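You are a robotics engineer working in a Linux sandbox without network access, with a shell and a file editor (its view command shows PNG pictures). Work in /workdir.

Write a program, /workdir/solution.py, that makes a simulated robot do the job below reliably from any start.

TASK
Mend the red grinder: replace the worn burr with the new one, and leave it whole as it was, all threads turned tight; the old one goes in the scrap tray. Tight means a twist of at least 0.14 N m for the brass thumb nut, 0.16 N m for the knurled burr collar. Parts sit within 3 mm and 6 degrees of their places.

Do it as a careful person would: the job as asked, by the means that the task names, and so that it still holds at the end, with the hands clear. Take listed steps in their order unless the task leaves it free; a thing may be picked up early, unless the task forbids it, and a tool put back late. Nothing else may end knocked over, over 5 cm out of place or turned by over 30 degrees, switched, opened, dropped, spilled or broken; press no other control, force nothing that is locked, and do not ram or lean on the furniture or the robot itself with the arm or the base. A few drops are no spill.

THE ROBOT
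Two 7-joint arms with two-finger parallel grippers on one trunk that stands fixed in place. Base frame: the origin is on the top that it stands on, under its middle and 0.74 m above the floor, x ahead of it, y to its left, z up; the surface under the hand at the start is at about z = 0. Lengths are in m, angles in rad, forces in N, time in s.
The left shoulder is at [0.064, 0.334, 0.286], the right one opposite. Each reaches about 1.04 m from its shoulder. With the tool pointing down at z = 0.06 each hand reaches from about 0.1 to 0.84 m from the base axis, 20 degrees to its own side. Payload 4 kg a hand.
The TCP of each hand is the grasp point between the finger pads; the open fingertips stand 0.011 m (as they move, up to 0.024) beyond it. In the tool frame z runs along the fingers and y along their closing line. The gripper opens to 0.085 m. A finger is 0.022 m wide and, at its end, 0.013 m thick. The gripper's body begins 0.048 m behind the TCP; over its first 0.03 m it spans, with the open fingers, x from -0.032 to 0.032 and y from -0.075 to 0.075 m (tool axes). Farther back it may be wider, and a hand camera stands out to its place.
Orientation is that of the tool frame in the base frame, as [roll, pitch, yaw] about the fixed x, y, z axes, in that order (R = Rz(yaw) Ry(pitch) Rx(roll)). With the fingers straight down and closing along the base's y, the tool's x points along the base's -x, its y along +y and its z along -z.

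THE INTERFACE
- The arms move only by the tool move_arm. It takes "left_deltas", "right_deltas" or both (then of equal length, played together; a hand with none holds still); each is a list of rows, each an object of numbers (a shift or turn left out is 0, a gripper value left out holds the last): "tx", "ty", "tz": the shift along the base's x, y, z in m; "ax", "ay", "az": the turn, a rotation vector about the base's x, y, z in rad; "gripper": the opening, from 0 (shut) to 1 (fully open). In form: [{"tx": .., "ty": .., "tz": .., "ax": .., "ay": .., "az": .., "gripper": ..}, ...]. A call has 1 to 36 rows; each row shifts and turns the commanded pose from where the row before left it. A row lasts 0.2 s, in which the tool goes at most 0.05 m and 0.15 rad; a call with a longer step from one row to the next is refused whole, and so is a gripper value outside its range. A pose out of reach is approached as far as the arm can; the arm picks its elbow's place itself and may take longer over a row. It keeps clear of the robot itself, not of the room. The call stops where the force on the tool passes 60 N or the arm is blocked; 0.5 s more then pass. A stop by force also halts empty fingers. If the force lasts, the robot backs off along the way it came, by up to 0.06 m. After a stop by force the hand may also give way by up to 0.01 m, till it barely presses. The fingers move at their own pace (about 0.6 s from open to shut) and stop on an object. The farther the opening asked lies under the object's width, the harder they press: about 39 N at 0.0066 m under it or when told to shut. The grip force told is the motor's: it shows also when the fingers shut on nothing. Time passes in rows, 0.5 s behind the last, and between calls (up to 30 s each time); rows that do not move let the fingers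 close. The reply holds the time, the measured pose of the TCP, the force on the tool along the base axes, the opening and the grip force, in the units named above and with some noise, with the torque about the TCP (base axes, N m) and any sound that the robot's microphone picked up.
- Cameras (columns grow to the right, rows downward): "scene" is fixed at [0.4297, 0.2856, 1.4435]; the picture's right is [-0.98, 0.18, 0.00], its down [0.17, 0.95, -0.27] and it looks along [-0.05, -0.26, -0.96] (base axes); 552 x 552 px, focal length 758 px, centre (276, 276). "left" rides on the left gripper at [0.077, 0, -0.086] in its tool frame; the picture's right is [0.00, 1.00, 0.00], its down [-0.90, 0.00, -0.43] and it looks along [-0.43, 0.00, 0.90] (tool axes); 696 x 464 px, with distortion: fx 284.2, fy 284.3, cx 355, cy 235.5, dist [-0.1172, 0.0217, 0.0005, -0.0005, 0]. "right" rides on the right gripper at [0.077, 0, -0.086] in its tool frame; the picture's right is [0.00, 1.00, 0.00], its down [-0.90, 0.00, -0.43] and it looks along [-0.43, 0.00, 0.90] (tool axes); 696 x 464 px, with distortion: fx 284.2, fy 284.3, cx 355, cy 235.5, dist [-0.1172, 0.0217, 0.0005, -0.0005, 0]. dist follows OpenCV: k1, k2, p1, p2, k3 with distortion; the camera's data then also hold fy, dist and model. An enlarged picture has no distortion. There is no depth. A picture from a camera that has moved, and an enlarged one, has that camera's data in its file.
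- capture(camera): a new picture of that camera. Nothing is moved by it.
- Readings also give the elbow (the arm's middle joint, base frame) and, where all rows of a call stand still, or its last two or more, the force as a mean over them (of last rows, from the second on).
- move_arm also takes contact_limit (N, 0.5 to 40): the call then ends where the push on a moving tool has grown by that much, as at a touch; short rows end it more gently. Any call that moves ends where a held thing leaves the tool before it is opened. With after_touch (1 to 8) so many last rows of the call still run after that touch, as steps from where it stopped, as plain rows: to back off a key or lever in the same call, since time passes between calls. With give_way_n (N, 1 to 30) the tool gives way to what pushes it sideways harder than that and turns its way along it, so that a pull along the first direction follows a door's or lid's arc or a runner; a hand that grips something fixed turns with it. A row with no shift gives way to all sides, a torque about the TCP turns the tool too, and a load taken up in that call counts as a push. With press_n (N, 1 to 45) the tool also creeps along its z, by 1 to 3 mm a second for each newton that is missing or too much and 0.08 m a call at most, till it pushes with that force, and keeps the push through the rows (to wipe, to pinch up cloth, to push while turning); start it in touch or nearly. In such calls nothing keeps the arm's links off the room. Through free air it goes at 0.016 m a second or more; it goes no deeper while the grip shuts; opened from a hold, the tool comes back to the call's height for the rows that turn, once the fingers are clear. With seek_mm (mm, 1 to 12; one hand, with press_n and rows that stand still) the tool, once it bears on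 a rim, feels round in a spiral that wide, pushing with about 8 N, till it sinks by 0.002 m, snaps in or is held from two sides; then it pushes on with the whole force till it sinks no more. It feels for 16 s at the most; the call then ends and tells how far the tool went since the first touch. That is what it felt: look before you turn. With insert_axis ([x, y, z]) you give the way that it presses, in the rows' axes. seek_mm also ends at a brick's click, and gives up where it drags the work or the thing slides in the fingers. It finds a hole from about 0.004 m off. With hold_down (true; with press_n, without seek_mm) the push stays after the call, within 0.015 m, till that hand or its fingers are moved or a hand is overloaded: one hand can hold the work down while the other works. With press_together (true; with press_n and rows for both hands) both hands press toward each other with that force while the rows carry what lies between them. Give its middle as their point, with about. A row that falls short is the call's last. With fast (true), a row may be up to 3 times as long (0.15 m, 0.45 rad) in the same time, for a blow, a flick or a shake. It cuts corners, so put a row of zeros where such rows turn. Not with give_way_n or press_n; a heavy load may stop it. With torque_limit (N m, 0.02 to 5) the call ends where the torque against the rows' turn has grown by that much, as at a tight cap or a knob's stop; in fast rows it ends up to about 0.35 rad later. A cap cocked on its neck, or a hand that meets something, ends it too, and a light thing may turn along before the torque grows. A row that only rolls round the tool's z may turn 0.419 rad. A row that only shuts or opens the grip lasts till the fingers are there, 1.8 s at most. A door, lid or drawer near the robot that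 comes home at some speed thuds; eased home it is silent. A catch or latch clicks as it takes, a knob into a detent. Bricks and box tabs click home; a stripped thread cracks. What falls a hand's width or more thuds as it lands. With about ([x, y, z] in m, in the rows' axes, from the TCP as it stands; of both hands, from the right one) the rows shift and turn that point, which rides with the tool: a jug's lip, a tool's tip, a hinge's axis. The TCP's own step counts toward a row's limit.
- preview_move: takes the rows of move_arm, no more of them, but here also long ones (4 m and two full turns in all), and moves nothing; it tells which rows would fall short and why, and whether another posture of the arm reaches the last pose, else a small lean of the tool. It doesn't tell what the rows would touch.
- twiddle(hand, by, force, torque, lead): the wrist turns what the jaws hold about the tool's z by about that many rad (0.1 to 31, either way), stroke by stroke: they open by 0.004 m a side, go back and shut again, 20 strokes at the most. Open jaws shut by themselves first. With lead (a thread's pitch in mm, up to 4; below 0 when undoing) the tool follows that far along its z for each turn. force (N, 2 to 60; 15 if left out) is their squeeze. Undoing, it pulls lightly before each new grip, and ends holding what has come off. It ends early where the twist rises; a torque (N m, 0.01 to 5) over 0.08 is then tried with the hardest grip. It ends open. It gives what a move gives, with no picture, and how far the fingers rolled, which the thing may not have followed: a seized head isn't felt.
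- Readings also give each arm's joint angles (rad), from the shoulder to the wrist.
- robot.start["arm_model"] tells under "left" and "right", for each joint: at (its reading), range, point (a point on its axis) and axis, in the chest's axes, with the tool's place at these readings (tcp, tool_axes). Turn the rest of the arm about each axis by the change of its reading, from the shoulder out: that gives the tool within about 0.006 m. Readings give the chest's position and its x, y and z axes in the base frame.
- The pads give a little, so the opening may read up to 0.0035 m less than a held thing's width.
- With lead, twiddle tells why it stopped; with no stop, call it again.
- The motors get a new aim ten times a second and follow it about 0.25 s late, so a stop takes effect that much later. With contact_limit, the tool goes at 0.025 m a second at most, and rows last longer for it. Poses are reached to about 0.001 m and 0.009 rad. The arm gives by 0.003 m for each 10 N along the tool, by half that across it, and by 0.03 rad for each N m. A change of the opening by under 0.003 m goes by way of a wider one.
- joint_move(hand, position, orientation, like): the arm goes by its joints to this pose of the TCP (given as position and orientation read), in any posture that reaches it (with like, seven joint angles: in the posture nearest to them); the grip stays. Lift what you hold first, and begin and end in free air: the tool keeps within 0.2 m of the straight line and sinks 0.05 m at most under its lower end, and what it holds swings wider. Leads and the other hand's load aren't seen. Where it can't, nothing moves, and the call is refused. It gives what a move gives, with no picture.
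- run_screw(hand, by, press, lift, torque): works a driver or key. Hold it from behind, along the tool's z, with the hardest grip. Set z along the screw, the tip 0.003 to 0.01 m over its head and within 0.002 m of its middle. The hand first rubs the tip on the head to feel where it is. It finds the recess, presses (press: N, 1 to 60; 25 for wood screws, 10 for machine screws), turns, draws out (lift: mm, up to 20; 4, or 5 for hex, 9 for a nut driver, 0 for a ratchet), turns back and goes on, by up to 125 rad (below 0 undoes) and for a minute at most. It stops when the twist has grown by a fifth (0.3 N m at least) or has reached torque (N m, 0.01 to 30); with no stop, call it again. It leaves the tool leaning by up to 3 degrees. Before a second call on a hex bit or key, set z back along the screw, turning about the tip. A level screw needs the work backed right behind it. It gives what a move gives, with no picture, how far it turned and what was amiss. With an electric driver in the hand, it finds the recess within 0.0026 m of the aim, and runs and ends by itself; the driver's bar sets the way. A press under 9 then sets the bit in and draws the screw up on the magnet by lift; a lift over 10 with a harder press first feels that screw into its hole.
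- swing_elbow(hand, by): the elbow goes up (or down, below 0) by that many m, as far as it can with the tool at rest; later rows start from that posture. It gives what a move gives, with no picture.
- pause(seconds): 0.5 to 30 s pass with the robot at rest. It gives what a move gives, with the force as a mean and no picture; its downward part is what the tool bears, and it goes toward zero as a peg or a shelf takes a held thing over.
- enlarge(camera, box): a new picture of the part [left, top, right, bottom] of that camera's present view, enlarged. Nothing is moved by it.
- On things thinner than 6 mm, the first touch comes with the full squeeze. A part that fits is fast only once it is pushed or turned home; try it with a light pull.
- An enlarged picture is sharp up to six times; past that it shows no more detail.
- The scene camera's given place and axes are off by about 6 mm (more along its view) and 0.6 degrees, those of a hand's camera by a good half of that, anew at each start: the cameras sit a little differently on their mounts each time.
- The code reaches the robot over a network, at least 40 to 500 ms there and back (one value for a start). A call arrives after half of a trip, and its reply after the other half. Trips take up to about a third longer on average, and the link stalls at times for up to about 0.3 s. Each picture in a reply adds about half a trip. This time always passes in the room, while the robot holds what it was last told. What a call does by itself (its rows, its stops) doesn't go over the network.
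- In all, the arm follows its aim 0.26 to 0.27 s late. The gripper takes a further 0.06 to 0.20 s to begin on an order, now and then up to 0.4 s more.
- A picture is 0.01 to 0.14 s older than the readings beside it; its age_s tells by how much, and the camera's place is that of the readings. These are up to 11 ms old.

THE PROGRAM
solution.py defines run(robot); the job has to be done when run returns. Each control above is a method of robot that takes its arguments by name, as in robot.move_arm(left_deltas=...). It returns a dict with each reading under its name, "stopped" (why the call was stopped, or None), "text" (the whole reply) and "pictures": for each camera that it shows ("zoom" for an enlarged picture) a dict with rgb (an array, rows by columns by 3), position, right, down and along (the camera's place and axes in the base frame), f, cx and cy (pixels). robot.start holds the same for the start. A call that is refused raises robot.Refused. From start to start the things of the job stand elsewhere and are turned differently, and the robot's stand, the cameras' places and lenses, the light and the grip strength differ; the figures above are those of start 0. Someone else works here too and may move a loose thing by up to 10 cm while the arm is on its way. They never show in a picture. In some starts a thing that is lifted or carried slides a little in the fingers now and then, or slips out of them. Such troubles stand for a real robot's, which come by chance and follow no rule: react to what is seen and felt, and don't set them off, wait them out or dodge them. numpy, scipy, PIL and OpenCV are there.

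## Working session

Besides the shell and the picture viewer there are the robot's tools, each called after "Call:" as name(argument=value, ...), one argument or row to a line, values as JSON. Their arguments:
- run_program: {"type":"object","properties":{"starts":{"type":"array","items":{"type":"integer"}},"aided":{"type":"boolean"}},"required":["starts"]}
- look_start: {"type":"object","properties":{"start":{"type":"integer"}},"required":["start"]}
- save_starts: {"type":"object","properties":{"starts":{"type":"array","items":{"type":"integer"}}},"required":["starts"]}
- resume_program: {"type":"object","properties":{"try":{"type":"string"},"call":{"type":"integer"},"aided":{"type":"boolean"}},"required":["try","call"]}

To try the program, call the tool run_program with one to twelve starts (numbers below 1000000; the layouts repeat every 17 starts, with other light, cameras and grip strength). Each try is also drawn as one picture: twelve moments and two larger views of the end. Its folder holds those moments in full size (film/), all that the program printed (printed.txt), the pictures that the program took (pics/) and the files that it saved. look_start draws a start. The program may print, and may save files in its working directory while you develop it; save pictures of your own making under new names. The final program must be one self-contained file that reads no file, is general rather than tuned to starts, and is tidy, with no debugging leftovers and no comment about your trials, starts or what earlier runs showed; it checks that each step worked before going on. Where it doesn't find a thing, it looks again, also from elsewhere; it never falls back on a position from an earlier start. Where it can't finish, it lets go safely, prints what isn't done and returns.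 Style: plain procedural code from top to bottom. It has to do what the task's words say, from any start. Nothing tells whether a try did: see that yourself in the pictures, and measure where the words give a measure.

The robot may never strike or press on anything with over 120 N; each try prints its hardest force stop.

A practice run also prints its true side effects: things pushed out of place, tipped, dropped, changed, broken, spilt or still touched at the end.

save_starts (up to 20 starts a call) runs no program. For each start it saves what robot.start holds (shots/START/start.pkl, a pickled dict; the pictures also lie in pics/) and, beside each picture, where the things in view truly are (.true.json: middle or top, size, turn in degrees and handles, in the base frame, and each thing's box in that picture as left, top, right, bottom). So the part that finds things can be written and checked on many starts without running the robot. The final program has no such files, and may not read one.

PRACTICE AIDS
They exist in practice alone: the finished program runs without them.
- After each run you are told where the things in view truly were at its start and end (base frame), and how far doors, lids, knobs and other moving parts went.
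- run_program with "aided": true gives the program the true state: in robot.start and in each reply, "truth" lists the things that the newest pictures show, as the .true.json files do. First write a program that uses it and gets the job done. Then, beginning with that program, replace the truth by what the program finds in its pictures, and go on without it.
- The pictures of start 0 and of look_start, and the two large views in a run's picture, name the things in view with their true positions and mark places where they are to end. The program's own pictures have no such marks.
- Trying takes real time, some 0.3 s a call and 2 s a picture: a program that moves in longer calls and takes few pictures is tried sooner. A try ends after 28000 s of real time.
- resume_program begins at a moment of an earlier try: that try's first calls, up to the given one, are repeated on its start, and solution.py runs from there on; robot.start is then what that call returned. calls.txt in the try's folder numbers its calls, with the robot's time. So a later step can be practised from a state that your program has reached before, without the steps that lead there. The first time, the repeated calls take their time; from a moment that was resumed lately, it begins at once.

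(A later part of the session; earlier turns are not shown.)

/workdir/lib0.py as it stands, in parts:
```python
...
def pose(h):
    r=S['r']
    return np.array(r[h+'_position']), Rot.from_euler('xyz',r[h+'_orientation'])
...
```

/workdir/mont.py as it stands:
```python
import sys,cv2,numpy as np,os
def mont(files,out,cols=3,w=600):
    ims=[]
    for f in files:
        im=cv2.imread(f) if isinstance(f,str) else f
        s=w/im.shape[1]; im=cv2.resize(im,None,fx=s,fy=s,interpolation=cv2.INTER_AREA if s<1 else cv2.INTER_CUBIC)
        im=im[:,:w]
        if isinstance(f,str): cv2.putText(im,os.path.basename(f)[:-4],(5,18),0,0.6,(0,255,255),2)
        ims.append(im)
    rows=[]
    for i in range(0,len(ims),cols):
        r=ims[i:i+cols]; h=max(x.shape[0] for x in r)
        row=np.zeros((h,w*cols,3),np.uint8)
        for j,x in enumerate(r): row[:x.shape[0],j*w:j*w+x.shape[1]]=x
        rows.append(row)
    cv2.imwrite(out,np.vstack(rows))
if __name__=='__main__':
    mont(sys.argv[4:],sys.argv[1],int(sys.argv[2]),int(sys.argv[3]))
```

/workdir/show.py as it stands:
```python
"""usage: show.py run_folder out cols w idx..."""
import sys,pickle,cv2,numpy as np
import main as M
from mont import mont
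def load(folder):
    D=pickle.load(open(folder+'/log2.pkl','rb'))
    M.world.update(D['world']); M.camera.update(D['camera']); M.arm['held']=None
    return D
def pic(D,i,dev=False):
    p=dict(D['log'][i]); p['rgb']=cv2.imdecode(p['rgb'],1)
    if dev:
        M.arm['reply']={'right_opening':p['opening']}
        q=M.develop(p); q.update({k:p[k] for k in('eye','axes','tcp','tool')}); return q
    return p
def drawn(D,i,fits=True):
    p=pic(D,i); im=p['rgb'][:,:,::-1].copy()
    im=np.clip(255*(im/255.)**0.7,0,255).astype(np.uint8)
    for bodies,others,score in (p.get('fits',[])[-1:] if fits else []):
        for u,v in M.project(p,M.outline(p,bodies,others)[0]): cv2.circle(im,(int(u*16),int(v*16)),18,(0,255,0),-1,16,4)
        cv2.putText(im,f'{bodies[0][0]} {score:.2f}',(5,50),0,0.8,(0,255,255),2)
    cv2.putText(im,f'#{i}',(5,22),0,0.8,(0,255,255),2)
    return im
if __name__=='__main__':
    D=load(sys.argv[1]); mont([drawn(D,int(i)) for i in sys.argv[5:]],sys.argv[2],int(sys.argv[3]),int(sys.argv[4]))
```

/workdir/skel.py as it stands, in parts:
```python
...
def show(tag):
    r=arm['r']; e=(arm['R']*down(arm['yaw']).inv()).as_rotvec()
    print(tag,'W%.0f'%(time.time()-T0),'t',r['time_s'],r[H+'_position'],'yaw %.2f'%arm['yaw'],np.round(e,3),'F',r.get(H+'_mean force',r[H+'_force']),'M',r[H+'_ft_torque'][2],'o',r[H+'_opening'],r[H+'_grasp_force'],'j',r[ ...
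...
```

View /workdir/v/a.png

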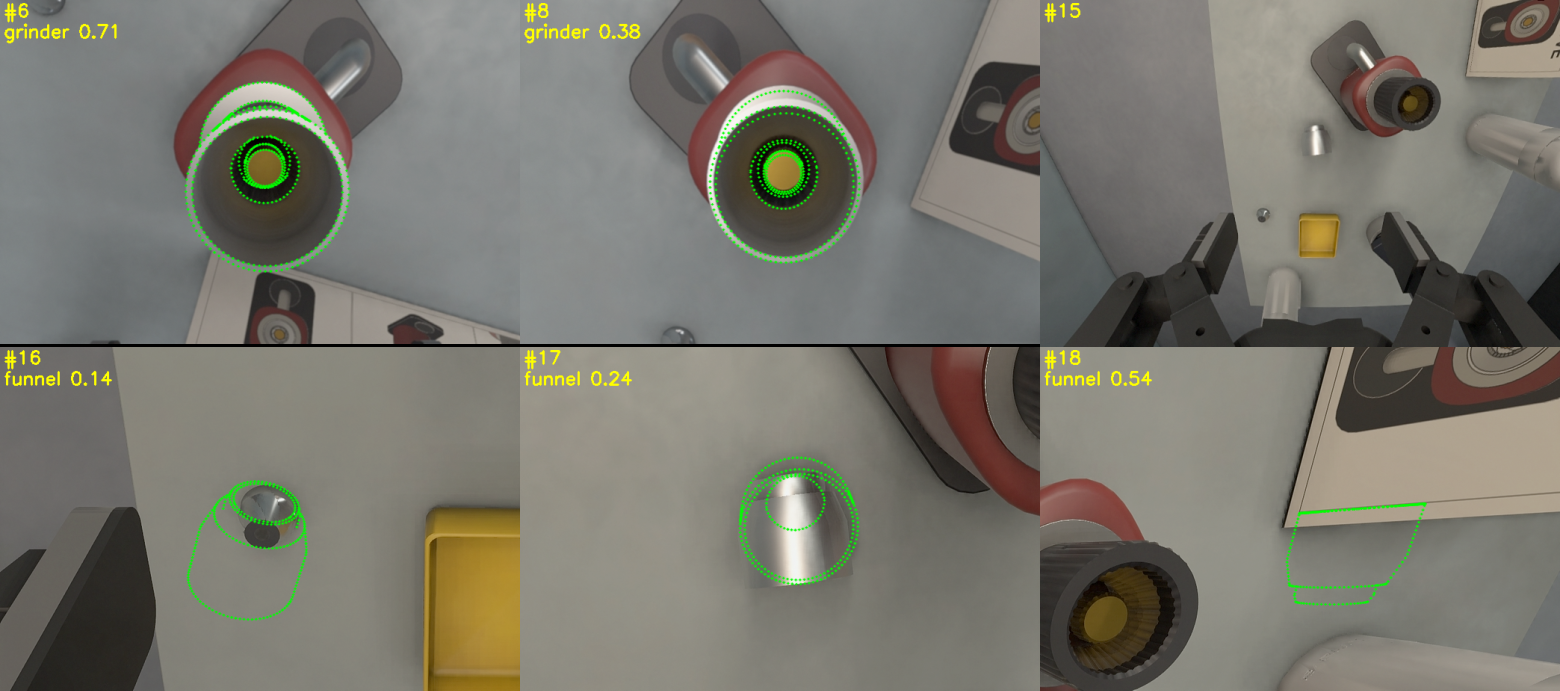

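View /workdir/runs/016_start13/film.png

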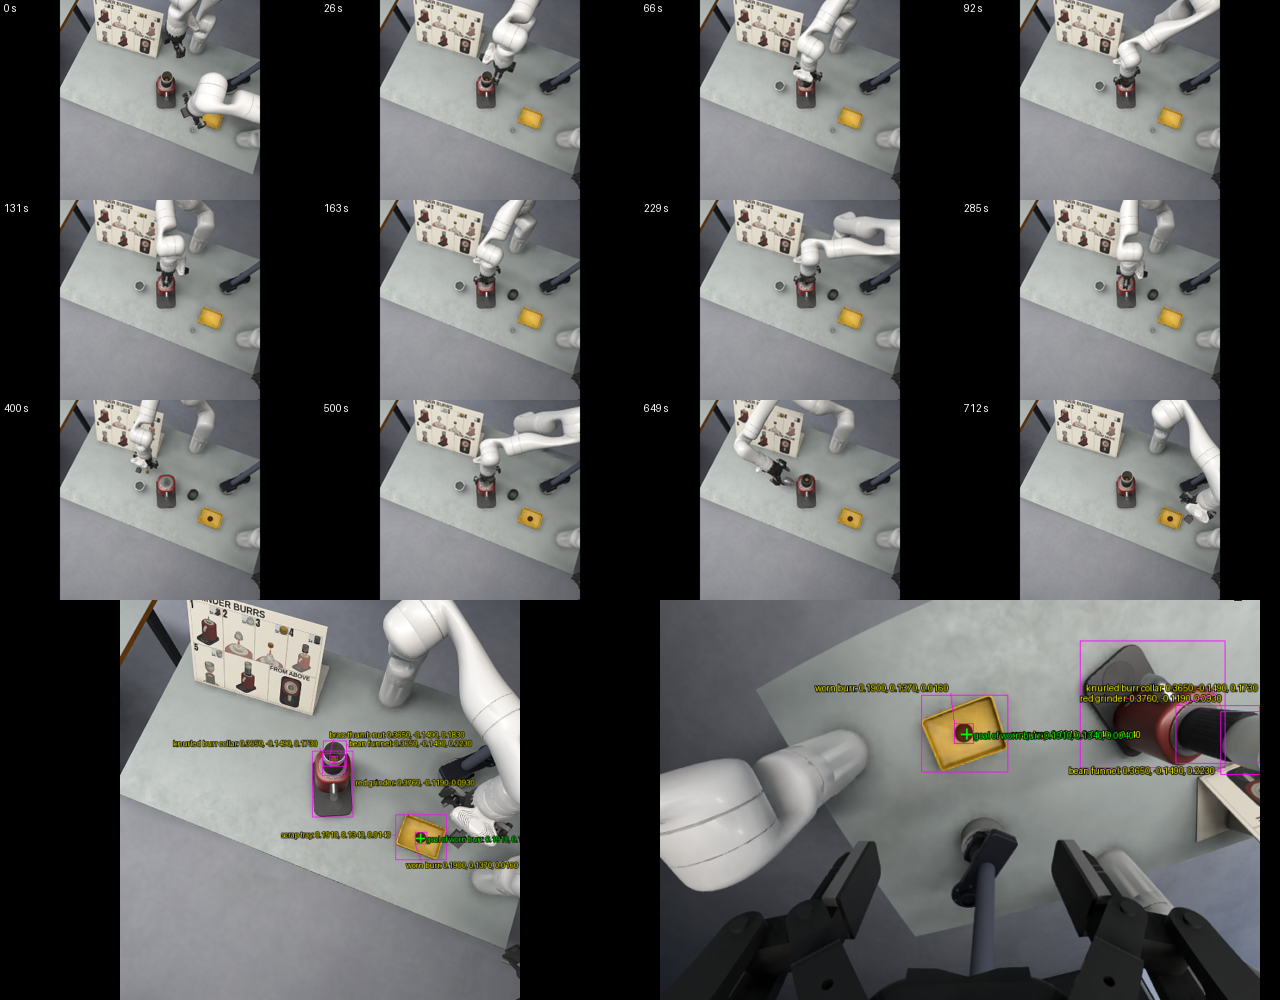

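```bash
cd /workdir && cat > lg.sh <<'E'
#!/bin/bash
# lg.sh folder fromcall tocall
awk -v a=$2 -v b=$3 '{ if ($1+0>=a && $1+0<=b) p=1; else if ($1 ~ /^[0-9]+$/) p=0; if (p) print }' $1/out.txt | grep -vE "comes_free|screw_down \[|unscrew \[| see_axis| < find|> find|< search" | sed -E 's/ +/ /g; s/the commanded pose.*//; s/hardest press.*//; s/stopped in row ([0-9]+) \(right hand\): the force on the tool changed by as much as was asked;/TOUCH\1/' | cut -c1-${4:-170}
E
chmod +x lg.sh; echo ==1; ./lg.sh runs/016_start1 166 186; ./lg.sh runs/016_start1 215 250; echo ==11; ./lg.sh runs/016_start11 53 100
```

```text
==1
 169 340.4 > search nut [0.395, -0.04, 0.122]
 172 344.5 examine #30 0.23 <nut [295.5, -419.1, 10.4] t90> err [-105.2, -358.0, 2.4] t0 0.5s
 173 344.5 examine #31 0.82 <nut [406.9, -55.8, 0.0] t0> err [-0.1, 1.1, -0.5] t0 0.5s
 173 344.5 colour nut [0.176, 0.283, 1.093] True
 173 344.5 > remove worn burr
 176 348.9 examine_axis #33 0.80 <worn burr [462.3, -140.8, 150.6] t1> err [-0.5, 1.0, -1.4] t0 0.1s
 176 348.9 colour worn burr [-1.489, 0.585, 0.811] True
 176 348.9 > take_off <worn burr [462.3, -140.8, 150.6] t1>
 179 355.0 close_on [0.4653, -0.1418, 0.1771] F [0.2, 0.0, 0.6] M -0.01 o 0.0542 j7 -0.269
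 183 365.4 > scrap
DROP worn burr at [0.2, 0.1288, 0.0489] call 187
The worn burr slipped out of the fingers.
 216 420.2 see_held #49 0.79 <new burr [462.3, -142.0, 203.1] t0> err [0.3, 0.0, 0.1] t0 0.1s
 217 420.2 seat [0.4636, -0.1403, 0.2112] F [0.3, -0.4, -0.7] M -0.03 o 0.034 j7 -0.182
 220 424.9 seat [0.4647, -0.1411, 0.176] F [-1.2, -0.2, 0.7] M 0.01 o 0.034 j7 -0.211 TOUCH29 
 221 431.3 see_held #50 0.70 <new burr [463.8, -141.6, 151.5] t0> err [-0.2, 0.5, -0.5] t0 0.1s
 221 431.3 < seat True
 226 435.8 examine_axis #52 0.84 <new burr [463.8, -141.8, 151.4] t0> err [-0.2, 0.3, -0.6] t0 0.1s
 226 435.8 colour new burr [-0.732, 0.011, -0.049] True
 226 435.8 > fit nut
 228 439.9 examine #53 0.93 <nut [407.0, -56.2, 0.0] t1> err [0.1, 0.7, -0.5] t0 0.6s
 228 439.9 colour nut [-0.476, 0.349, 1.197] True
 228 439.9 > pick <nut [407.0, -56.2, 0.0] t1> [0.407, -0.056, 0.026, -1.2, 0.0]
 232 444.8 pick #54 0.90 <nut [407.0, -56.4, 0.1] t1> err [0.0, 0.5, -0.4] t0 0.1s
 234 446.2 close_on [0.4065, -0.0564, 0.0524] F [-0.6, 0.9, -0.2] M 0.01 o 0.0414 j7 0.414 TOUCH4 
 236 450.0 < pick False
 238 451.3 examine #55 0.92 <nut [407.1, -56.4, 0.0] t1> err [0.1, 0.5, -0.5] t0 0.6s
 238 451.3 colour nut [-0.434, 0.348, 1.179] True
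 238 451.3 > pick <nut [407.1, -56.4, 0.0] t1> [0.407, -0.056, 0.026, -1.2, 0.0]
 242 455.8 pick #56 0.89 <nut [406.7, -56.2, 0.0] t1> err [-0.3, 0.7, -0.5] t0 0.1s
 244 457.2 close_on [0.4087, -0.0569, 0.0533] F [-0.5, -0.7, 1.3] M -0.01 o 0.0414 j7 0.445 TOUCH4 
 246 460.9 < pick False
 248 462.2 examine #57 0.93 <nut [407.0, -56.1, 0.0] t1> err [0.0, 0.8, -0.5] t0 0.5s
 248 462.2 colour nut [-0.382, 0.345, 1.172] True
 248 462.2 > pick <nut [407.0, -56.1, 0.0] t1> [0.407, -0.056, 0.026, -1.2, 0.0]
==11
 55 88.4 > search funnel [0.43, -0.319, 0.151]
 58 91.9 examine #22 0.26 <funnel [347.6, -349.3, 30.1] t90> err [-0.6, -13.3, 0.9] t73 3.5s
 59 91.9 examine #23 0.38 <funnel [139.5, -574.3, 28.1] t86> err [-223.5, -243.5, 1.0] t73 2.1s
 59 91.9 examine #23 0.31 <funnel [147.5, -568.9, 39.0] t88> err [-215.2, -237.8, 10.8] t73 2.8s
 60 91.9 examine #24 0.54 <funnel [274.2, -472.0, 30.4] t91> err [-54.4, -185.0, 1.0] t73 2.1s
 60 91.9 examine #24 0.51 <funnel [268.5, -476.9, 32.2] t91> err [-60.1, -190.0, 2.9] t73 2.7s
 60 91.9 colour funnel [-0.867, 0.205, 0.022] True
 60 91.9 > turn_up <funnel [274.2, -472.0, 30.4] t91>
 60 91.9 > pick <funnel [274.2, -472.0, 30.4] t91> [0.298, -0.499, 0.04, -3.994, 0.0]
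 65 119.8 pick #25 0.00 <funnel [269.5, -477.0, 30.2] t90> err [-59.2, -190.2, 1.1] t73 0.1s
 65 119.8 < pick False
 68 122.2 examine #26 0.15 <funnel [289.0, -505.3, 29.5] t89> err [-44.6, -172.7, 1.0] t73 1.6s
 68 122.2 > search funnel [0.293, -0.493, 0.03]
 71 126.3 examine #28 0.34 <funnel [66.5, -354.9, 30.9] t92> err [-260.2, -27.6, 1.0] t73 2.1s
 71 126.3 examine #28 0.27 <funnel [54.8, -349.5, 34.6] t91> err [-272.8, -21.3, 5.3] t73 2.7s
 72 126.3 examine #29 0.50 <funnel [75.7, -533.3, 20.3] t72> err [-277.0, -199.3, 0.0] t73 2.1s
 72 126.3 examine #29 0.50 <funnel [62.8, -538.0, 26.2] t72> err [-289.5, -203.9, 5.8] t73 2.6s
 73 126.3 examine #30 0.74 <funnel [371.8, -307.7, 20.4] t73> err [-1.9, -0.9, -0.2] t73 3.7s
 73 126.3 colour funnel [0.291, 0.023, -0.024] True
 73 126.3 > turn_up <funnel [371.8, -307.7, 20.4] t73>
 73 126.3 > pick <funnel [371.8, -307.7, 20.4] t73> [0.336, -0.309, 0.042, -3.096, 0.0]
 77 150.4 pick #31 0.67 <funnel [373.2, -307.4, 20.5] t73> err [-0.4, -0.6, -0.1] t73 0.1s
 79 151.7 close_on [0.3389, -0.309, 0.1045] F [0.2, -2.1, 1.7] M 0.01 o 0.0807 j7 -0.251 TOUCH7 
 81 155.8 < pick False
 84 157.8 examine #32 0.69 <funnel [373.3, -307.5, 20.5] t72> err [-0.4, -0.7, -0.0] t73 3.4s
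 84 157.8 colour funnel [0.18, 0.031, -0.021] True
 84 157.8 > turn_up <funnel [373.3, -307.5, 20.5] t72>
 84 157.8 > pick <funnel [373.3, -307.5, 20.5] t72> [0.337, -0.309, 0.042, -3.095, 0.0]
 88 164.8 pick #33 0.67 <funnel [373.2, -307.5, 20.4] t72> err [-0.5, -0.7, -0.1] t73 0.1s
 90 166.2 close_on [0.3369, -0.3091, 0.1047] F [0.6, -0.2, 1.9] M -0.02 o 0.0807 j7 -0.237 TOUCH7 
 92 170.7 < pick False
 95 172.6 examine #34 0.67 <funnel [373.3, -307.6, 20.4] t72> err [-0.4, -0.9, -0.1] t73 4.5s
 95 172.6 colour funnel [0.071, 0.028, -0.022] True
 95 172.6 > turn_up <funnel [373.3, -307.6, 20.4] t72>
 95 172.6 > pick <funnel [373.3, -307.6, 20.4] t72> [0.337, -0.309, 0.042, -3.094, 0.0]
 99 180.4 pick #35 0.67 <funnel [373.1, -307.7, 20.4] t72> err [-0.6, -1.0, -0.1] t73 0.1s
```

```bash
cd /workdir && echo ==1; ./lg.sh runs/016_start1 187 205;  echo ==10; ./lg.sh runs/016_start10 236 300; echo ==12; ./lg.sh runs/016_start12 82 135 150
```

```text
==1
 189 377.1 > search worn burr [0.201, 0.13, 0.052]
 192 380.8 examine #36 0.26 <worn burr [131.4, 157.6, 18.7] t113> err [-64.8, -2.2, -2.0] t0 0.7s
 193 380.8 examine #37 0.33 <worn burr [165.2, 189.9, 23.1] t115> err [-32.3, 29.2, 2.0] t0 0.7s
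 193 380.8 examine #37 0.36 <worn burr [167.5, 195.9, 22.8] t115> err [-28.2, 36.8, 1.8] t0 0.9s
 194 380.8 examine #38 0.22 <worn burr [189.8, 70.0, 19.1] t115> err [-6.1, -74.7, -2.0] t0 0.7s
 195 380.8 examine #39 0.14 <worn burr [30.1, -276.2, 19.1] t115> err [-180.4, -419.5, -2.0] t0 0.6s
 198 392.7 examine #41 0.26 <worn burr [406.0, -50.4, 19.1] t115> err [203.6, -213.1, -2.0] t0 1.0s
 199 392.7 examine #42 0.26 <worn burr [250.8, 113.5, 19.1] t115> err [39.1, -30.8, -2.0] t0 0.6s
 200 392.7 examine #43 0.28 <worn burr [210.9, 73.9, 19.1] t115> err [-0.9, -70.5, -2.0] t0 0.8s
 201 392.7 examine #44 0.26 <worn burr [125.7, 134.2, 19.1] t115> err [-70.7, -10.0, -2.0] t0 0.8s
 202 392.7 examine #45 0.81 <worn burr [204.1, 152.7, 4.0] t0> err [0.1, 0.7, -0.0] t0 1.5s
 202 392.7 colour worn burr [-1.229, 0.573, 0.808] True
 202 392.7 > fit new burr
 204 403.7 examine #46 0.88 <new burr [276.8, -28.6, 0.0] t0> err [-0.2, 0.3, 0.0] t0 0.9s
 204 403.7 colour new burr [-0.29, 0.016, -0.023] True
 204 403.7 > pick <new burr [276.8, -28.6, 0.0] t0> [0.277, -0.029, 0.023, -2.4, 0.0]
==10
 238 439.6 > search nut [0.403, -0.025, 0.11]
 241 444.2 examine #41 0.54 <nut [459.3, -4.4, 15.0] t180> err [0.3, -0.4, -0.5] t180 0.5s
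 241 444.2 examine #41 0.57 <nut [459.2, -5.9, 21.7] t177> err [0.3, -1.5, 6.2] t180 0.7s
 241 444.2 colour nut [0.644, 0.025, 0.319] False
 242 444.2 examine #42 0.23 <nut [192.9, -375.6, 10.4] t90> err [-259.4, -368.3, 2.4] t180 0.4s
 243 444.2 examine #43 0.31 <nut [330.7, -302.1, 10.4] t90> err [-122.5, -302.9, 2.4] t180 0.3s
 243 444.2 examine #43 0.30 <nut [327.5, -304.3, 2.9] t88> err [-127.6, -306.7, -4.8] t180 0.5s
 244 444.2 examine #44 0.26 <nut [186.0, -464.4, 10.5] t91> err [-278.2, -455.0, 2.4] t180 0.5s
 247 454.4 examine #46 0.56 <nut [459.1, -4.1, 15.0] t180> err [0.0, -0.1, -0.5] t180 0.5s
 247 454.4 examine #46 0.53 <nut [456.5, -2.9, 21.8] t177> err [-2.9, 1.3, 6.3] t180 0.6s
 247 454.4 colour nut [0.7, 0.031, 0.032] False
 248 454.4 examine #47 0.22 <nut [190.4, -373.3, 10.4] t90> err [-261.8, -366.0, 2.4] t180 0.3s
 249 454.4 examine #48 0.20 <nut [391.6, -3.9, 10.3] t90> err [-60.9, 3.8, 2.4] t180 0.3s
 250 454.4 examine #49 0.24 <nut [334.0, -299.6, 10.3] t89> err [-118.7, -299.6, 2.4] t180 0.4s
 251 454.4 examine #50 0.44 <nut [196.0, 82.1, 14.3] t89> err [-261.8, 93.5, 6.4] t180 0.7s
 251 454.4 examine #50 0.40 <nut [194.8, 82.3, 8.0] t90> err [-262.9, 93.7, 0.0] t180 0.6s
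 252 454.4 examine #51 0.00 <nut [456.3, -127.7, 140.0] t0> err [-2.7, -123.7, 139.5] t180 0.2s
 253 454.4 examine #52 0.35 <nut [482.3, -74.8, 24.2] t89> err [19.1, -77.0, 16.4] t180 1.0s
 253 454.4 examine #52 0.27 <nut [467.4, -71.1, 24.7] t87> err [8.3, -74.6, 17.1] t180 0.8s
 256 467.6 examine #54 0.58 <nut [459.2, -4.4, 15.0] t179> err [0.2, -0.3, -0.5] t180 0.6s
 256 467.6 examine #54 0.63 <nut [460.1, -5.7, 22.6] t176> err [0.9, -1.2, 7.2] t180 0.8s
 256 467.6 colour nut [0.385, 0.134, 0.682] True
 256 467.6 > turn_up <nut [459.2, -4.4, 15.0] t179>
 257 467.6 > pick <nut [459.2, -4.4, 15.0] t179> [0.459, 0.002, 0.028, -1.5, -0.663]
 260 476.3 pick #55 0.55 <nut [459.1, -3.0, 15.1] t179> err [0.1, 1.2, -0.4] t180 0.1s
 262 477.5 close_on [0.4576, 0.003, 0.028] F [0.2, -0.5, -0.4] M 0.01 o 0.0405 j7 0.318
 265 483.1 < pick True
 265 483.1 > free_spot [0.838, -0.663]
 267 483.1 < free_spot [[0.65, -0.24, 0.0],-1.500]
 268 483.1 travel [0.5173, -0.0776, 0.1894] F [1.2, -1.6, 0.7] M 0.01 o 0.0 j7 0.571 heard: thud stopped in row 9 (right hand): the held thing left the tool; 
The nut slipped out of the fingers.
 271 490.3 examine_axis #56 0.44 <nut [456.2, -127.3, 173.7] t1> err [-87.8, -64.2, 155.2] t90 0.1s
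 271 490.3 > search nut [0.517, -0.078, 0.189]
 274 495.3 examine #58 0.50 <nut [331.2, -294.9, 10.3] t89> err [-209.0, -238.4, -15.6] t90 0.5s
 274 495.3 examine #58 0.63 <nut [322.0, -301.1, 17.9] t88> err [-218.3, -244.6, -7.8] t90 0.8s
 274 495.3 colour nut [0.038, 0.073, 0.073] False
 275 495.3 examine #59 0.30 <nut [226.2, -410.5, 10.4] t90> err [-324.0, -351.8, -15.6] t90 0.4s
 275 495.3 examine #59 0.34 <nut [213.1, -421.3, -7.2] t4> err [-331.3, -358.7, -25.7] t90 0.6s
 276 495.3 examine #60 0.17 <nut [620.0, -205.1, 10.3] t89> err [83.5, -141.6, -15.6] t90 0.4s
 277 495.3 examine #61 0.46 <nut [205.1, -375.4, 10.4] t90> err [-342.6, -305.8, -15.5] t90 0.4s
 277 495.3 examine #61 0.45 <nut [206.7, -356.8, 12.7] t89> err [-333.7, -300.4, -13.2] t90 0.6s
 280 505.9 examine #63 0.22 <nut [194.5, -374.3, 10.4] t90> err [-343.3, -307.1, -15.6] t90 0.3s
 281 505.9 examine #64 0.26 <nut [190.6, -487.6, 10.4] t90> err [-359.6, -420.4, -15.6] t90 0.5s
 282 505.9 examine #65 0.27 <nut [66.8, -380.7, 10.4] t90> err [-472.7, -323.8, -15.6] t90 0.5s
 283 505.9 examine #66 0.32 <nut [332.4, -302.2, 10.3] t89> err [-205.2, -243.1, -15.6] t90 0.6s
 283 505.9 examine #66 0.31 <nut [330.9, -303.1, 2.9] t92> err [-208.0, -245.6, -23.3] t90 0.8s
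 284 505.9 examine #67 0.00 <nut [456.3, -127.7, 140.0] t0> err [-87.7, -64.7, 121.5] t90 0.2s
 285 505.9 examine #68 0.41 <nut [544.3, -61.6, 14.0] t0> err [0.3, 1.4, -4.5] t90 0.7s
 285 505.9 examine #68 0.41 <nut [535.4, -63.0, 32.3] t94> err [-1.4, 2.0, 5.8] t90 0.6s
 288 517.5 examine #70 0.25 <nut [195.1, -374.7, 10.4] t90> err [-342.5, -307.7, -15.6] t90 0.3s
 289 517.5 examine #71 0.24 <nut [342.1, -312.9, 10.4] t90> err [-207.1, -244.4, -15.6] t90 0.3s
 290 517.5 examine #72 0.30 <nut [188.8, -454.2, 10.6] t91> err [-360.1, -385.6, -15.6] t90 0.4s
 290 517.5 examine #72 0.32 <nut [185.9, -458.0, 5.8] t92> err [-363.1, -389.5, -20.5] t90 0.8s
 291 517.5 examine #73 0.10 <nut [171.6, -380.4, -0.0] t0> err [-372.4, -317.5, -18.5] t90 0.2s
 294 526.7 examine #75 0.25 <nut [199.7, -375.7, 10.5] t91> err [-347.6, -305.9, -15.6] t90 0.5s
 295 526.7 examine #76 0.31 <nut [333.1, -299.3, 10.4] t90> err [-205.6, -241.6, -15.6] t90 0.5s
 295 526.7 examine #76 0.35 <nut [321.8, -307.7, 18.6] t89> err [-215.7, -248.4, -7.2] t90 0.5s
 296 526.7 examine #77 0.33 <nut [207.8, -443.9, 10.7] t92> err [-341.0, -375.1, -15.6] t90 0.5s
 296 526.7 examine #77 0.40 <nut [189.4, -441.4, 1.5] t84> err [-349.3, -383.6, -23.8] t90 0.8s
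 297 526.7 examine #78 0.30 <nut [161.6, -465.8, 10.3] t89> err [-376.9, -408.0, -15.6] t90 0.3s
 298 526.7 examine #79 0.00 <nut [456.3, -127.7, 140.0] t0> err [-87.7, -64.7, 121.5] t90 0.1s
 299 526.7 examine #80 0.44 <nut [551.6, -109.5, 24.2] t89> err [10.2, -53.6, -1.6] t90 0.7s
 299 526.7 examine #80 0.45 <nut [555.1, -108.6, 18.7] t88> err [13.8, -52.7, -7.1] t90 0.6s
==12
 84 186.4 > search collar [0.391, -0.087, 0.138]
 87 190.9 examine #19 0.22 <collar [274.6, 89.7, 30.1] t90> err [-133.9, 178.6, 0.0] t90 1.9s
 88 190.9 examine #20 0.27 <collar [371.6, -313.8, 30.0] t90> err [-39.8, -269.8, 0.0] t90 1.6s
 89 190.9 examine #21 0.19 <collar [276.9, -404.3, 30.3] t91> err [-178.0, -361.8, 0.0] t90 1.4s
 90 190.9 examine #22 0.36 <collar [70.1, -301.4, 31.1] t92> err [-345.0, -260.5, 0.0] t90 1.2s
 90 190.9 examine #22 0.37 <collar [102.7, -359.5, 36.9] t89> err [-349.5, -264.0, 7.4] t90 1.6s
 93 208.8 examine #24 0.34 <collar [440.3, -224.8, 30.9] t92> err [28.8, -132.8, -0.0] t90 1.5s
 93 208.8 examine #24 0.36 <collar [469.6, -198.9, -7.9] t1> err [36.0, -130.9, -4.9] t90 1.8s
 94 208.8 examine #25 0.25 <collar [349.1, -352.0, 31.3] t92> err [-57.4, -265.7, 0.0] t90 1.6s
 95 208.8 examine #26 0.26 <collar [96.8, -326.0, 29.7] t89> err [-358.8, -233.1, -0.0] t90 1.2s
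 96 208.8 examine #27 0.08 <collar [234.1, -400.3, 30.1] t90> err [-167.9, -340.5, 0.0] t90 1.7s
 97 208.8 examine #28 0.28 <collar [270.4, -136.8, 206.0] t179> err [-164.3, -68.5, 143.0] t90 2.6s
 98 208.8 examine #29 0.52 <collar [355.8, -75.2, 44.1] t90> err [-108.2, -20.9, 14.0] t90 2.7s
 98 208.8 examine #29 0.53 <collar [355.6, -74.8, 44.9] t90> err [-108.3, -20.7, 14.9] t90 2.3s
 98 208.8 colour collar [-0.486, 0.069, 0.008] True
 98 208.8 > turn_up <collar [355.8, -75.2, 44.1] t90>
 98 208.8 > pick <collar [355.8, -75.2, 44.1] t90> [0.337, -0.084, 0.054, -2.714, 0.0]
 101 235.5 pick #30 0.27 <collar [358.6, -79.1, 44.2] t90> err [-105.6, -24.4, 14.1] t90 0.1s
 101 235.5 < pick False
 103 237.9 examine #31 0.47 <collar [348.2, -124.8, 30.0] t90> err [-100.1, -27.0, 0.1] t90 1.9s
 103 237.9 examine #31 0.47 <collar [347.0, -124.5, 29.5] t88> err [-99.6, -26.1, 0.9] t90 1.9s
 103 237.9 > search collar [0.326, -0.089, 0.044]
 106 245.7 examine #33 0.27 <collar [340.1, 110.4, 30.2] t90> err [-123.4, 163.6, 0.0] t90 1.7s
 107 245.7 examine #34 0.30 <collar [461.4, -198.8, 66.0] t179> err [27.8, -130.6, 3.0] t90 1.5s
 108 245.7 examine #35 0.39 <collar [68.7, -299.2, 30.6] t91> err [-344.4, -256.7, -0.0] t90 1.2s
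 108 245.7 examine #35 0.30 <collar [61.1, -305.6, 35.9] t91> err [-352.3, -263.4, 5.5] t90 1.8s
 109 245.7 examine #36 0.14 <collar [272.6, -412.8, 29.7] t89> err [-186.1, -366.6, 0.0] t90 1.2s
 112 263.1 examine #38 0.36 <collar [405.1, -315.4, 29.5] t89> err [-56.1, -266.1, -0.0] t90 1.8s
 112 263.1 examine #38 0.36 <collar [349.1, -347.5, 39.0] t91> err [-57.8, -260.7, 8.3] t90 2.3s
 113 263.1 examine #39 0.28 <collar [467.8, -198.0, 66.0] t179> err [33.2, -129.9, 3.0] t90 1.5s
 114 263.1 examine #40 0.40 <collar [271.7, 80.6, 29.1] t88> err [-132.4, 162.3, 0.0] t90 1.5s
 114 263.1 examine #40 0.40 <collar [271.7, 79.7, 31.5] t88> err [-132.2, 161.4, 2.5] t90 2.2s
 115 263.1 examine #41 0.33 <collar [113.7, -330.1, 29.8] t90> err [-349.2, -246.3, 0.0] t90 1.3s
 115 263.1 examine #41 0.33 <collar [58.2, -294.7, 36.7] t90> err [-347.0, -242.9, 6.9] t90 1.7s
 116 263.1 examine #42 0.32 <collar [254.9, 36.7, 33.5] t89> err [-190.1, 135.8, 4.0] t90 1.6s
 116 263.1 examine #42 0.51 <collar [213.1, 52.5, 25.0] t86> err [-190.8, 133.7, -2.7] t90 1.5s
 116 263.1 colour collar [-0.14, 0.293, 0.961] True
 116 263.1 > turn_up <collar [213.1, 52.5, 25.0] t86>
 116 263.1 > pick <collar [213.1, 52.5, 25.0] t86> [0.254, 0.071, 0.038, -2.728, 0.0]
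 119 289.0 pick #43 0.24 <collar [211.5, 51.0, 24.9] t86> err [-192.6, 132.7, -2.7] t90 0.1s
 119 289.0 < pick False
 121 291.3 examine #44 0.35 <collar [226.1, 111.6, 33.4] t89> err [-194.4, 149.5, 3.9] t90 1.0s
 121 291.3 examine #44 0.37 <collar [230.0, 109.5, 42.0] t90> err [-190.5, 147.4, 12.2] t90 1.6s
 121 291.3 > search collar [0.243, 0.066, 0.027]
 124 297.8 examine #46 0.41 <collar [105.3, 340.1, 29.8] t90> err [-357.3, 391.5, 0.0] t90 1.2s
 124 297.8 examine #46 0.39 <collar [49.3, 312.1, 35.3] t89> err [-359.8, 401.7, 5.8] t90 1.7s
 125 297.8 examine #47 0.29 <collar [47.5, -277.6, 29.8] t90> err [-361.7, -231.3, 0.1] t90 1.2s
 126 297.8 examine #48 0.19 <collar [90.5, 37.5, 34.2] t90> err [-312.8, 117.6, 4.0] t90 1.2s
 127 297.8 examine #49 0.43 <collar [259.4, 39.9, 28.8] t88> err [-188.0, 138.0, 0.0] t90 1.3s
 127 297.8 examine #49 0.38 <collar [253.3, 37.7, 30.7] t90> err [-194.2, 135.9, 0.8] t90 1.6s
 130 316.2 examine #51 0.27 <collar [466.3, -194.0, -0.0] t1> err [32.9, -125.6, 3.0] t90 1.5s
 131 316.2 examine #52 0.38 <collar [111.5, -313.0, 29.7] t89> err [-354.9, -238.7, 0.0] t90 1.2s
 131 316.2 examine #52 0.47 <collar [109.3, -325.0, 36.7] t90> err [-357.1, -250.6, 7.0] t90 1.8s
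 132 316.2 examine #53 0.18 <collar [151.0, 64.3, 30.0] t90> err [-315.7, 127.4, 0.0] t90 1.2s
 133 316.2 examine #54 0.63 <collar [404.3, -82.4, 30.2] t90> err [0.0, -0.1, -0.1] t90 1.6s
 133 316.2 colour collar [-1.225, 0.05, -0.031] True
 133 316.2 > turn_up <collar [404.3, -82.4, 30.2] t90>
 134 316.2 > pick <collar [404.3, -82.4, 30.2] t90> [0.45, -0.06, 0.038, -2.692, -0.663]
```

```bash
cd /workdir && python3 - <<'E'
import show,cv2
from mont import mont
D=show.load('runs/016_start1'); a=[show.drawn(D,i) for i in (29,53)]
D=show.load('runs/016_start11'); a+=[show.drawn(D,i) for i in (21,22,24,31)]
mont(a,'v/a.png',3,520)
E
```

```text
(no output)
```

View /workdir/v/a.png

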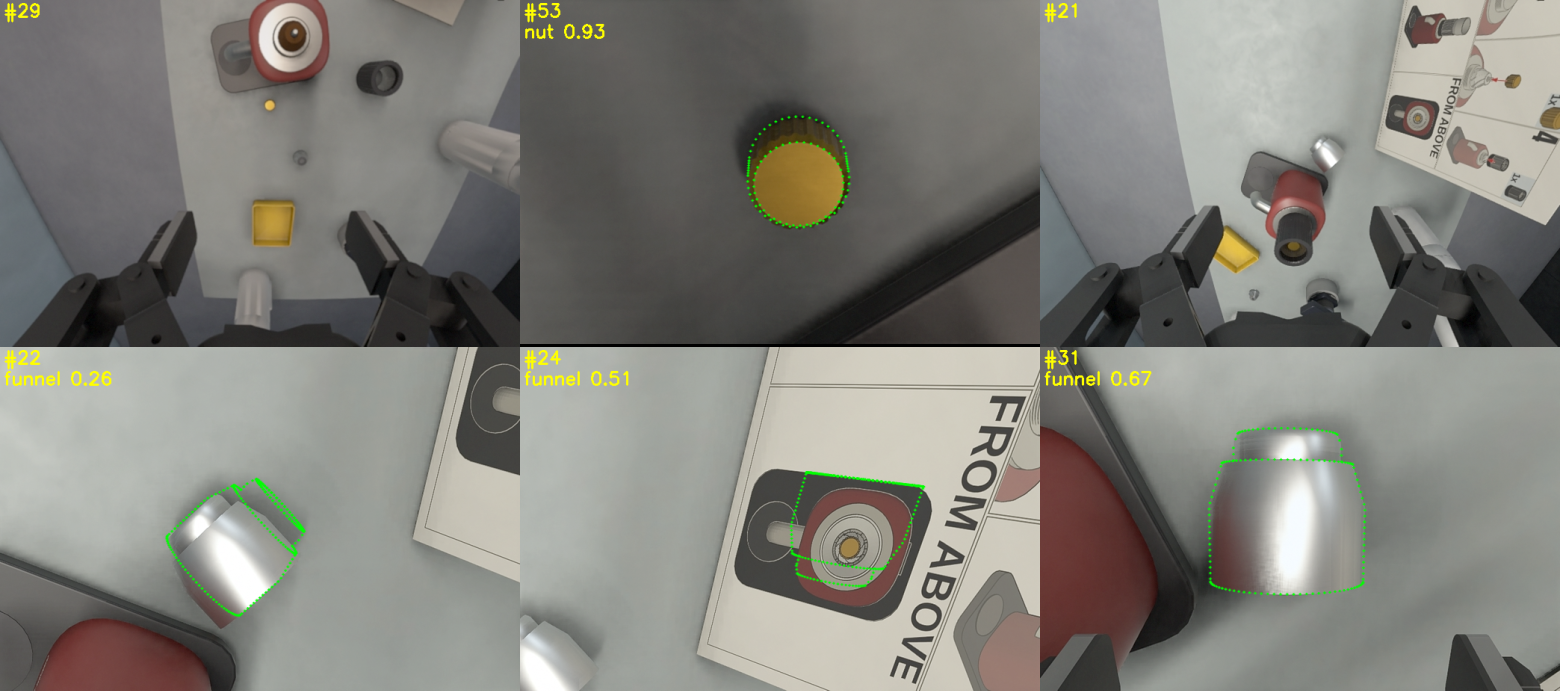

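```bash
cd /workdir && ./lg.sh runs/016_start12 135 460 150 | grep -vE "examine #[0-9]+ 0\.[0-4]|colour|see_held| seat \[" | head -90; grep -B3 "slipped" runs/016_start10/out.txt runs/016_start12/out.txt | grep -B2 "left the tool" | cut -c1-200
```

```text
 137 333.8 pick #55 0.61 <collar [404.3, -83.2, 30.1] t90> err [-0.0, -0.7, 0.0] t90 0.1s
 139 335.8 close_on [0.4533, -0.0594, 0.0399] F [0.7, -0.3, 0.3] M -0.03 o 0.08 j7 0.332
 143 346.4 < pick True
 143 346.4 > free_spot [0.838, -0.663]
 144 346.4 preview row 4 (row 4: the arm would meet the robot's body; short by 0.003 m and 0.07 rad;
 146 346.4 < free_spot [[0.45, -0.04, 0.0],-3.300]
 147 346.4 travel [0.4457, -0.04, 0.1338] F [0.1, -1.0, -2.1] M 0.03 o 0.0593 j7 -0.466 right hand out of reach, approached as far as the arm can: row
 147 353.1 > go_home
 151 367.9 set_down [0.4432, -0.0399, 0.0521] F [-0.4, -0.3, -1.4] M -0.03 o 0.0593 j7 -1.44 TOUCH13 
 155 378.0 examine #56 0.76 <collar [451.3, -41.7, -0.0] t0> err [0.4, -0.6, -0.0] t0 1.1s
 155 378.0 > remove nut
 158 382.6 examine_axis #58 0.77 <nut [254.1, -152.9, 175.8] t0> err [0.0, -0.9, 0.3] t0 0.1s
 158 382.6 > take_off <nut [254.1, -152.9, 175.8] t0>
 161 391.0 close_on [0.2532, -0.1537, 0.2026] F [-0.2, -0.1, 0.4] M -0.01 o 0.0413 j7 -2.276
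 164 397.8 > unscrew nut 0.202
 215 546.1 < unscrew True
 216 547.2 > park
 216 547.2 > free_spot
 217 547.2 < free_spot [[0.37, 0.04, 0.0],-3.300]
DROP nut at [0.32, -0.0413, 0.1262] call 219
The nut slipped out of the fingers.
 221 557.2 > search nut [0.32, -0.041, 0.126]
 226 561.3 examine #62 0.52 <nut [258.2, 21.8, 15.0] t179> err [0.1, -2.2, -0.5] t180 0.6s
 226 561.3 examine #62 0.54 <nut [258.5, 21.6, 16.2] t177> err [0.2, -2.3, 0.8] t180 0.8s
 226 561.3 > turn_up <nut [258.2, 21.8, 15.0] t179>
 227 561.3 > pick <nut [258.2, 21.8, 15.0] t179> [0.264, 0.024, 0.028, -2.7, -0.663]
 230 572.8 pick #63 0.49 <nut [257.7, 23.5, 15.1] t179> err [-0.5, -0.5, -0.4] t180 0.1s
 232 574.7 close_on [0.2621, 0.0262, 0.0283] F [-1.1, 0.3, 1.6] M 0.02 o 0.0404 j7 -0.864
 238 590.5 < pick True
 238 590.5 > free_spot [0.838, -0.663]
 240 590.5 preview row 5 (row 5: joint 4 at its end (1 is at the shoulder); short by 0.163 m and 0.0
 241 590.5 preview row 5, 6 (row 5: joint 6 at its end (1 is at the shoulder); short by 0.009 m and 
 243 590.5 < free_spot [[0.63, -0.22, 0.0],-4.200]
The nut slipped out of the fingers.
 245 600.9 > search nut [0.622, -0.196, 0.055]
 248 603.8 examine #65 0.60 <nut [592.7, -503.5, 10.2] t90> err [0.5, -1.7, 0.1] t90 0.7s
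 248 603.8 > turn_up <nut [592.7, -503.5, 10.2] t90>
 248 603.8 > pick <nut [592.7, -503.5, 10.2] t90> [0.599, -0.506, 0.026, -0.441, 0.0]
 253 627.1 pick #66 0.51 <nut [591.7, -502.3, 10.3] t91> err [-0.4, -0.4, 0.2] t90 0.1s
 255 629.2 close_on [0.5972, -0.5029, 0.0262] F [-0.7, -0.4, 0.1] M -0.03 o 0.0407 j7 2.313
 258 636.5 < pick True
 258 636.5 > free_spot [0.838, -0.663]
 259 636.5 preview row 5, 6 (row 5: joint 4 at its end (1 is at the shoulder); short by 0.103 m and 
 260 636.5 preview row 8 (row 8: the arm would meet the robot's body; short by 0.113 m and 0.0 rad; 
 262 636.5 preview row 5 (row 5: joint 6 at its end (1 is at the shoulder); short by 0.018 m and 0.0
 264 636.5 < free_spot [[0.25, 0.06, 0.0],-3.600]
 266 648.0 set_down [0.2494, 0.0604, 0.0267] F [-0.1, -0.1, 0.3] M -0.05 o 0.0191 j7 -1.609 TOUCH12 
 270 655.9 examine #67 0.55 <nut [255.6, 57.1, 10.5] t91> err [-0.1, -0.6, 0.4] t90 0.4s
 270 655.9 examine #67 0.64 <nut [248.8, 61.7, 6.9] t1> err [-0.2, 0.6, 4.4] t90 0.6s
 270 655.9 > turn_up <nut [255.6, 57.1, 10.5] t91>
 271 655.9 > pick <nut [255.6, 57.1, 10.5] t91> [0.241, 0.064, 0.026, -3.59, 0.838]
 274 662.2 pick #68 0.69 <nut [255.6, 57.1, 10.6] t91> err [-0.1, -0.6, 0.4] t90 0.1s
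 276 664.1 close_on [0.2411, 0.0643, 0.0269] F [0.0, -0.5, 0.8] M 0.0 o 0.0403 j7 -2.512
 278 670.2 < pick True
 278 670.2 > free_spot [0.838, -0.663]
 279 670.2 preview row 4, 5 (row 4: joint 4 at its end (1 is at the shoulder); short by 0.004 m and 
 281 670.2 < free_spot [[0.23, 0.06, 0.0],-3.600]
 283 676.3 set_down [0.2448, 0.0532, 0.026] F [-1.0, -0.7, 1.2] M -0.01 o 0.0193 j7 -0.934 TOUCH13 
 287 686.3 examine #69 0.61 <nut [244.2, 54.7, -0.0] t0> err [-0.8, 1.8, -2.5] t90 0.4s
 287 686.3 > remove worn burr
 290 690.2 examine_axis #71 0.92 <worn burr [253.8, -153.2, 152.2] t0> err [-0.2, -0.2, 0.2] t0 0.1s
 290 690.2 > take_off <worn burr [253.8, -153.2, 152.2] t0>
 293 695.2 close_on [0.2541, -0.1529, 0.175] F [-0.1, 0.1, 0.0] M 0.02 o 0.0543 j7 -0.099
 295 703.8 > scrap
 307 727.9 set_down [0.6671, -0.1846, 0.0313] F [-0.5, 0.0, 1.5] M -0.01 o 0.0329 j7 0.133 TOUCH11 
 311 735.8 examine #77 0.86 <worn burr [666.6, -185.2, 4.0] t0> err [-0.4, -0.2, 0.0] t0 0.5s
 311 735.8 > fit new burr
 313 741.1 examine #78 0.86 <new burr [322.6, 130.1, -0.0] t0> err [-0.5, -0.9, -0.0] t0 0.6s
 313 741.1 > pick <new burr [322.6, 130.1, -0.0] t0> [0.323, 0.13, 0.024, -2.4, 0.0]
 316 745.5 pick #79 0.83 <new burr [322.9, 130.0, -0.0] t0> err [-0.1, -1.0, -0.0] t0 0.1s
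 318 747.6 close_on [0.3206, 0.1302, 0.0217] F [0.7, 0.7, -0.6] M 0.01 o 0.054 j7 -0.539
 324 759.5 < pick True
 324 759.5 > seat new burr
 334 778.9 < seat True
 339 784.4 examine_axis #84 0.73 <new burr [253.1, -154.2, 150.4] t1> err [-0.8, -0.9, -1.6] t0 0.1s
 339 784.4 > fit nut
 341 788.8 examine #85 0.65 <nut [243.9, 55.1, -0.0] t0> err [-1.1, 2.1, -2.5] t90 0.4s
 341 788.8 > pick <nut [243.9, 55.1, -0.0] t0> [0.244, 0.055, 0.026, -2.4, 0.0]
 344 793.5 pick #86 0.56 <nut [245.8, 53.5, -0.0] t1> err [0.9, 0.5, -2.5] t90 0.1s
 346 795.6 close_on [0.2452, 0.0544, 0.0277] F [0.2, 0.5, -0.6] M -0.01 o 0.0402 j7 -0.698
 350 804.7 < pick False
 352 806.4 examine #87 0.53 <nut [243.1, 49.2, -5.6] t4> err [-1.5, -1.7, -8.2] t90 0.6s
 352 806.4 > search nut [0.244, 0.055, 0.007]
 355 811.9 examine #89 0.58 <nut [239.0, 54.2, 16.1] t90> err [0.2, -2.2, 6.1] t90 0.5s
 355 811.9 > turn_up <nut [239.0, 54.2, 16.1] t90>
 356 811.9 > pick <nut [239.0, 54.2, 16.1] t90> [0.25, 0.042, 0.032, -0.809, 0.838]
 358 816.5 travel [0.2539, 0.042, 0.0741] F [-1.1, 0.1, -0.6] M -0.02 o 0.0413 j7 0.932 the right upper arm leant on something, up to 21 N 
 359 822.6 pick #90 0.64 <nut [238.8, 55.1, 16.1] t90> err [-0.0, -1.3, 6.1] t90 0.1s
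 360 822.6 pick [0.2538, 0.0434, 0.0749] F [-0.4, -0.8, 0.4] M 0.02 o 0.0413 j7 0.916 the right upper arm leant on something, up to 23 N 
 361 824.7 close_on [0.2561, 0.0425, 0.0637] F [0.1, -0.3, -0.4] M 0.02 o 0.0413 j7 0.997 the right upper arm leant on something, up to 37 N 
runs/016_start10/out.txt-  73  129.5       comes_free [0.4574, -0.1274, 0.2147] F [-0.1, -0.4, -2.4] M 0.02 o 0.06 j7 1.429
runs/016_start10/out.txt-  73  131.3    < unscrew True
runs/016_start10/out.txt-  74  131.3      take_off [0.457, -0.1273, 0.254] F [-0.5, 0.1, 0.5] M -0.01 o 0.0 j7 1.473 stopped in row 10 (right hand): the held thing left the tool; the commanded pose is
--
runs/016_start10/out.txt- 265  483.1    > free_spot [0.838, -0.663]
runs/016_start10/out.txt- 267  483.1    < free_spot [[0.65, -0.24, 0.0],-1.500]
runs/016_start10/out.txt- 268  483.1      travel [0.5173, -0.0776, 0.1894] F [1.2, -1.6, 0.7] M 0.01 o 0.0 j7 0.571 heard: thud stopped in row 9 (right hand): the held thing left the tool; the command
```

```bash
cd /workdir && python3 - <<'E'
import show,cv2
from mont import mont
D=show.load('runs/016_start10'); a=[show.drawn(D,i) for i in (41,55,68,57)]
a[0]=show.drawn(D,55,False)
D=show.load('runs/016_start12'); a+=[show.drawn(D,i) for i in (18,54)]
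mont(a,'v/a.png',3,520)
E
```

```text
(no output)
```

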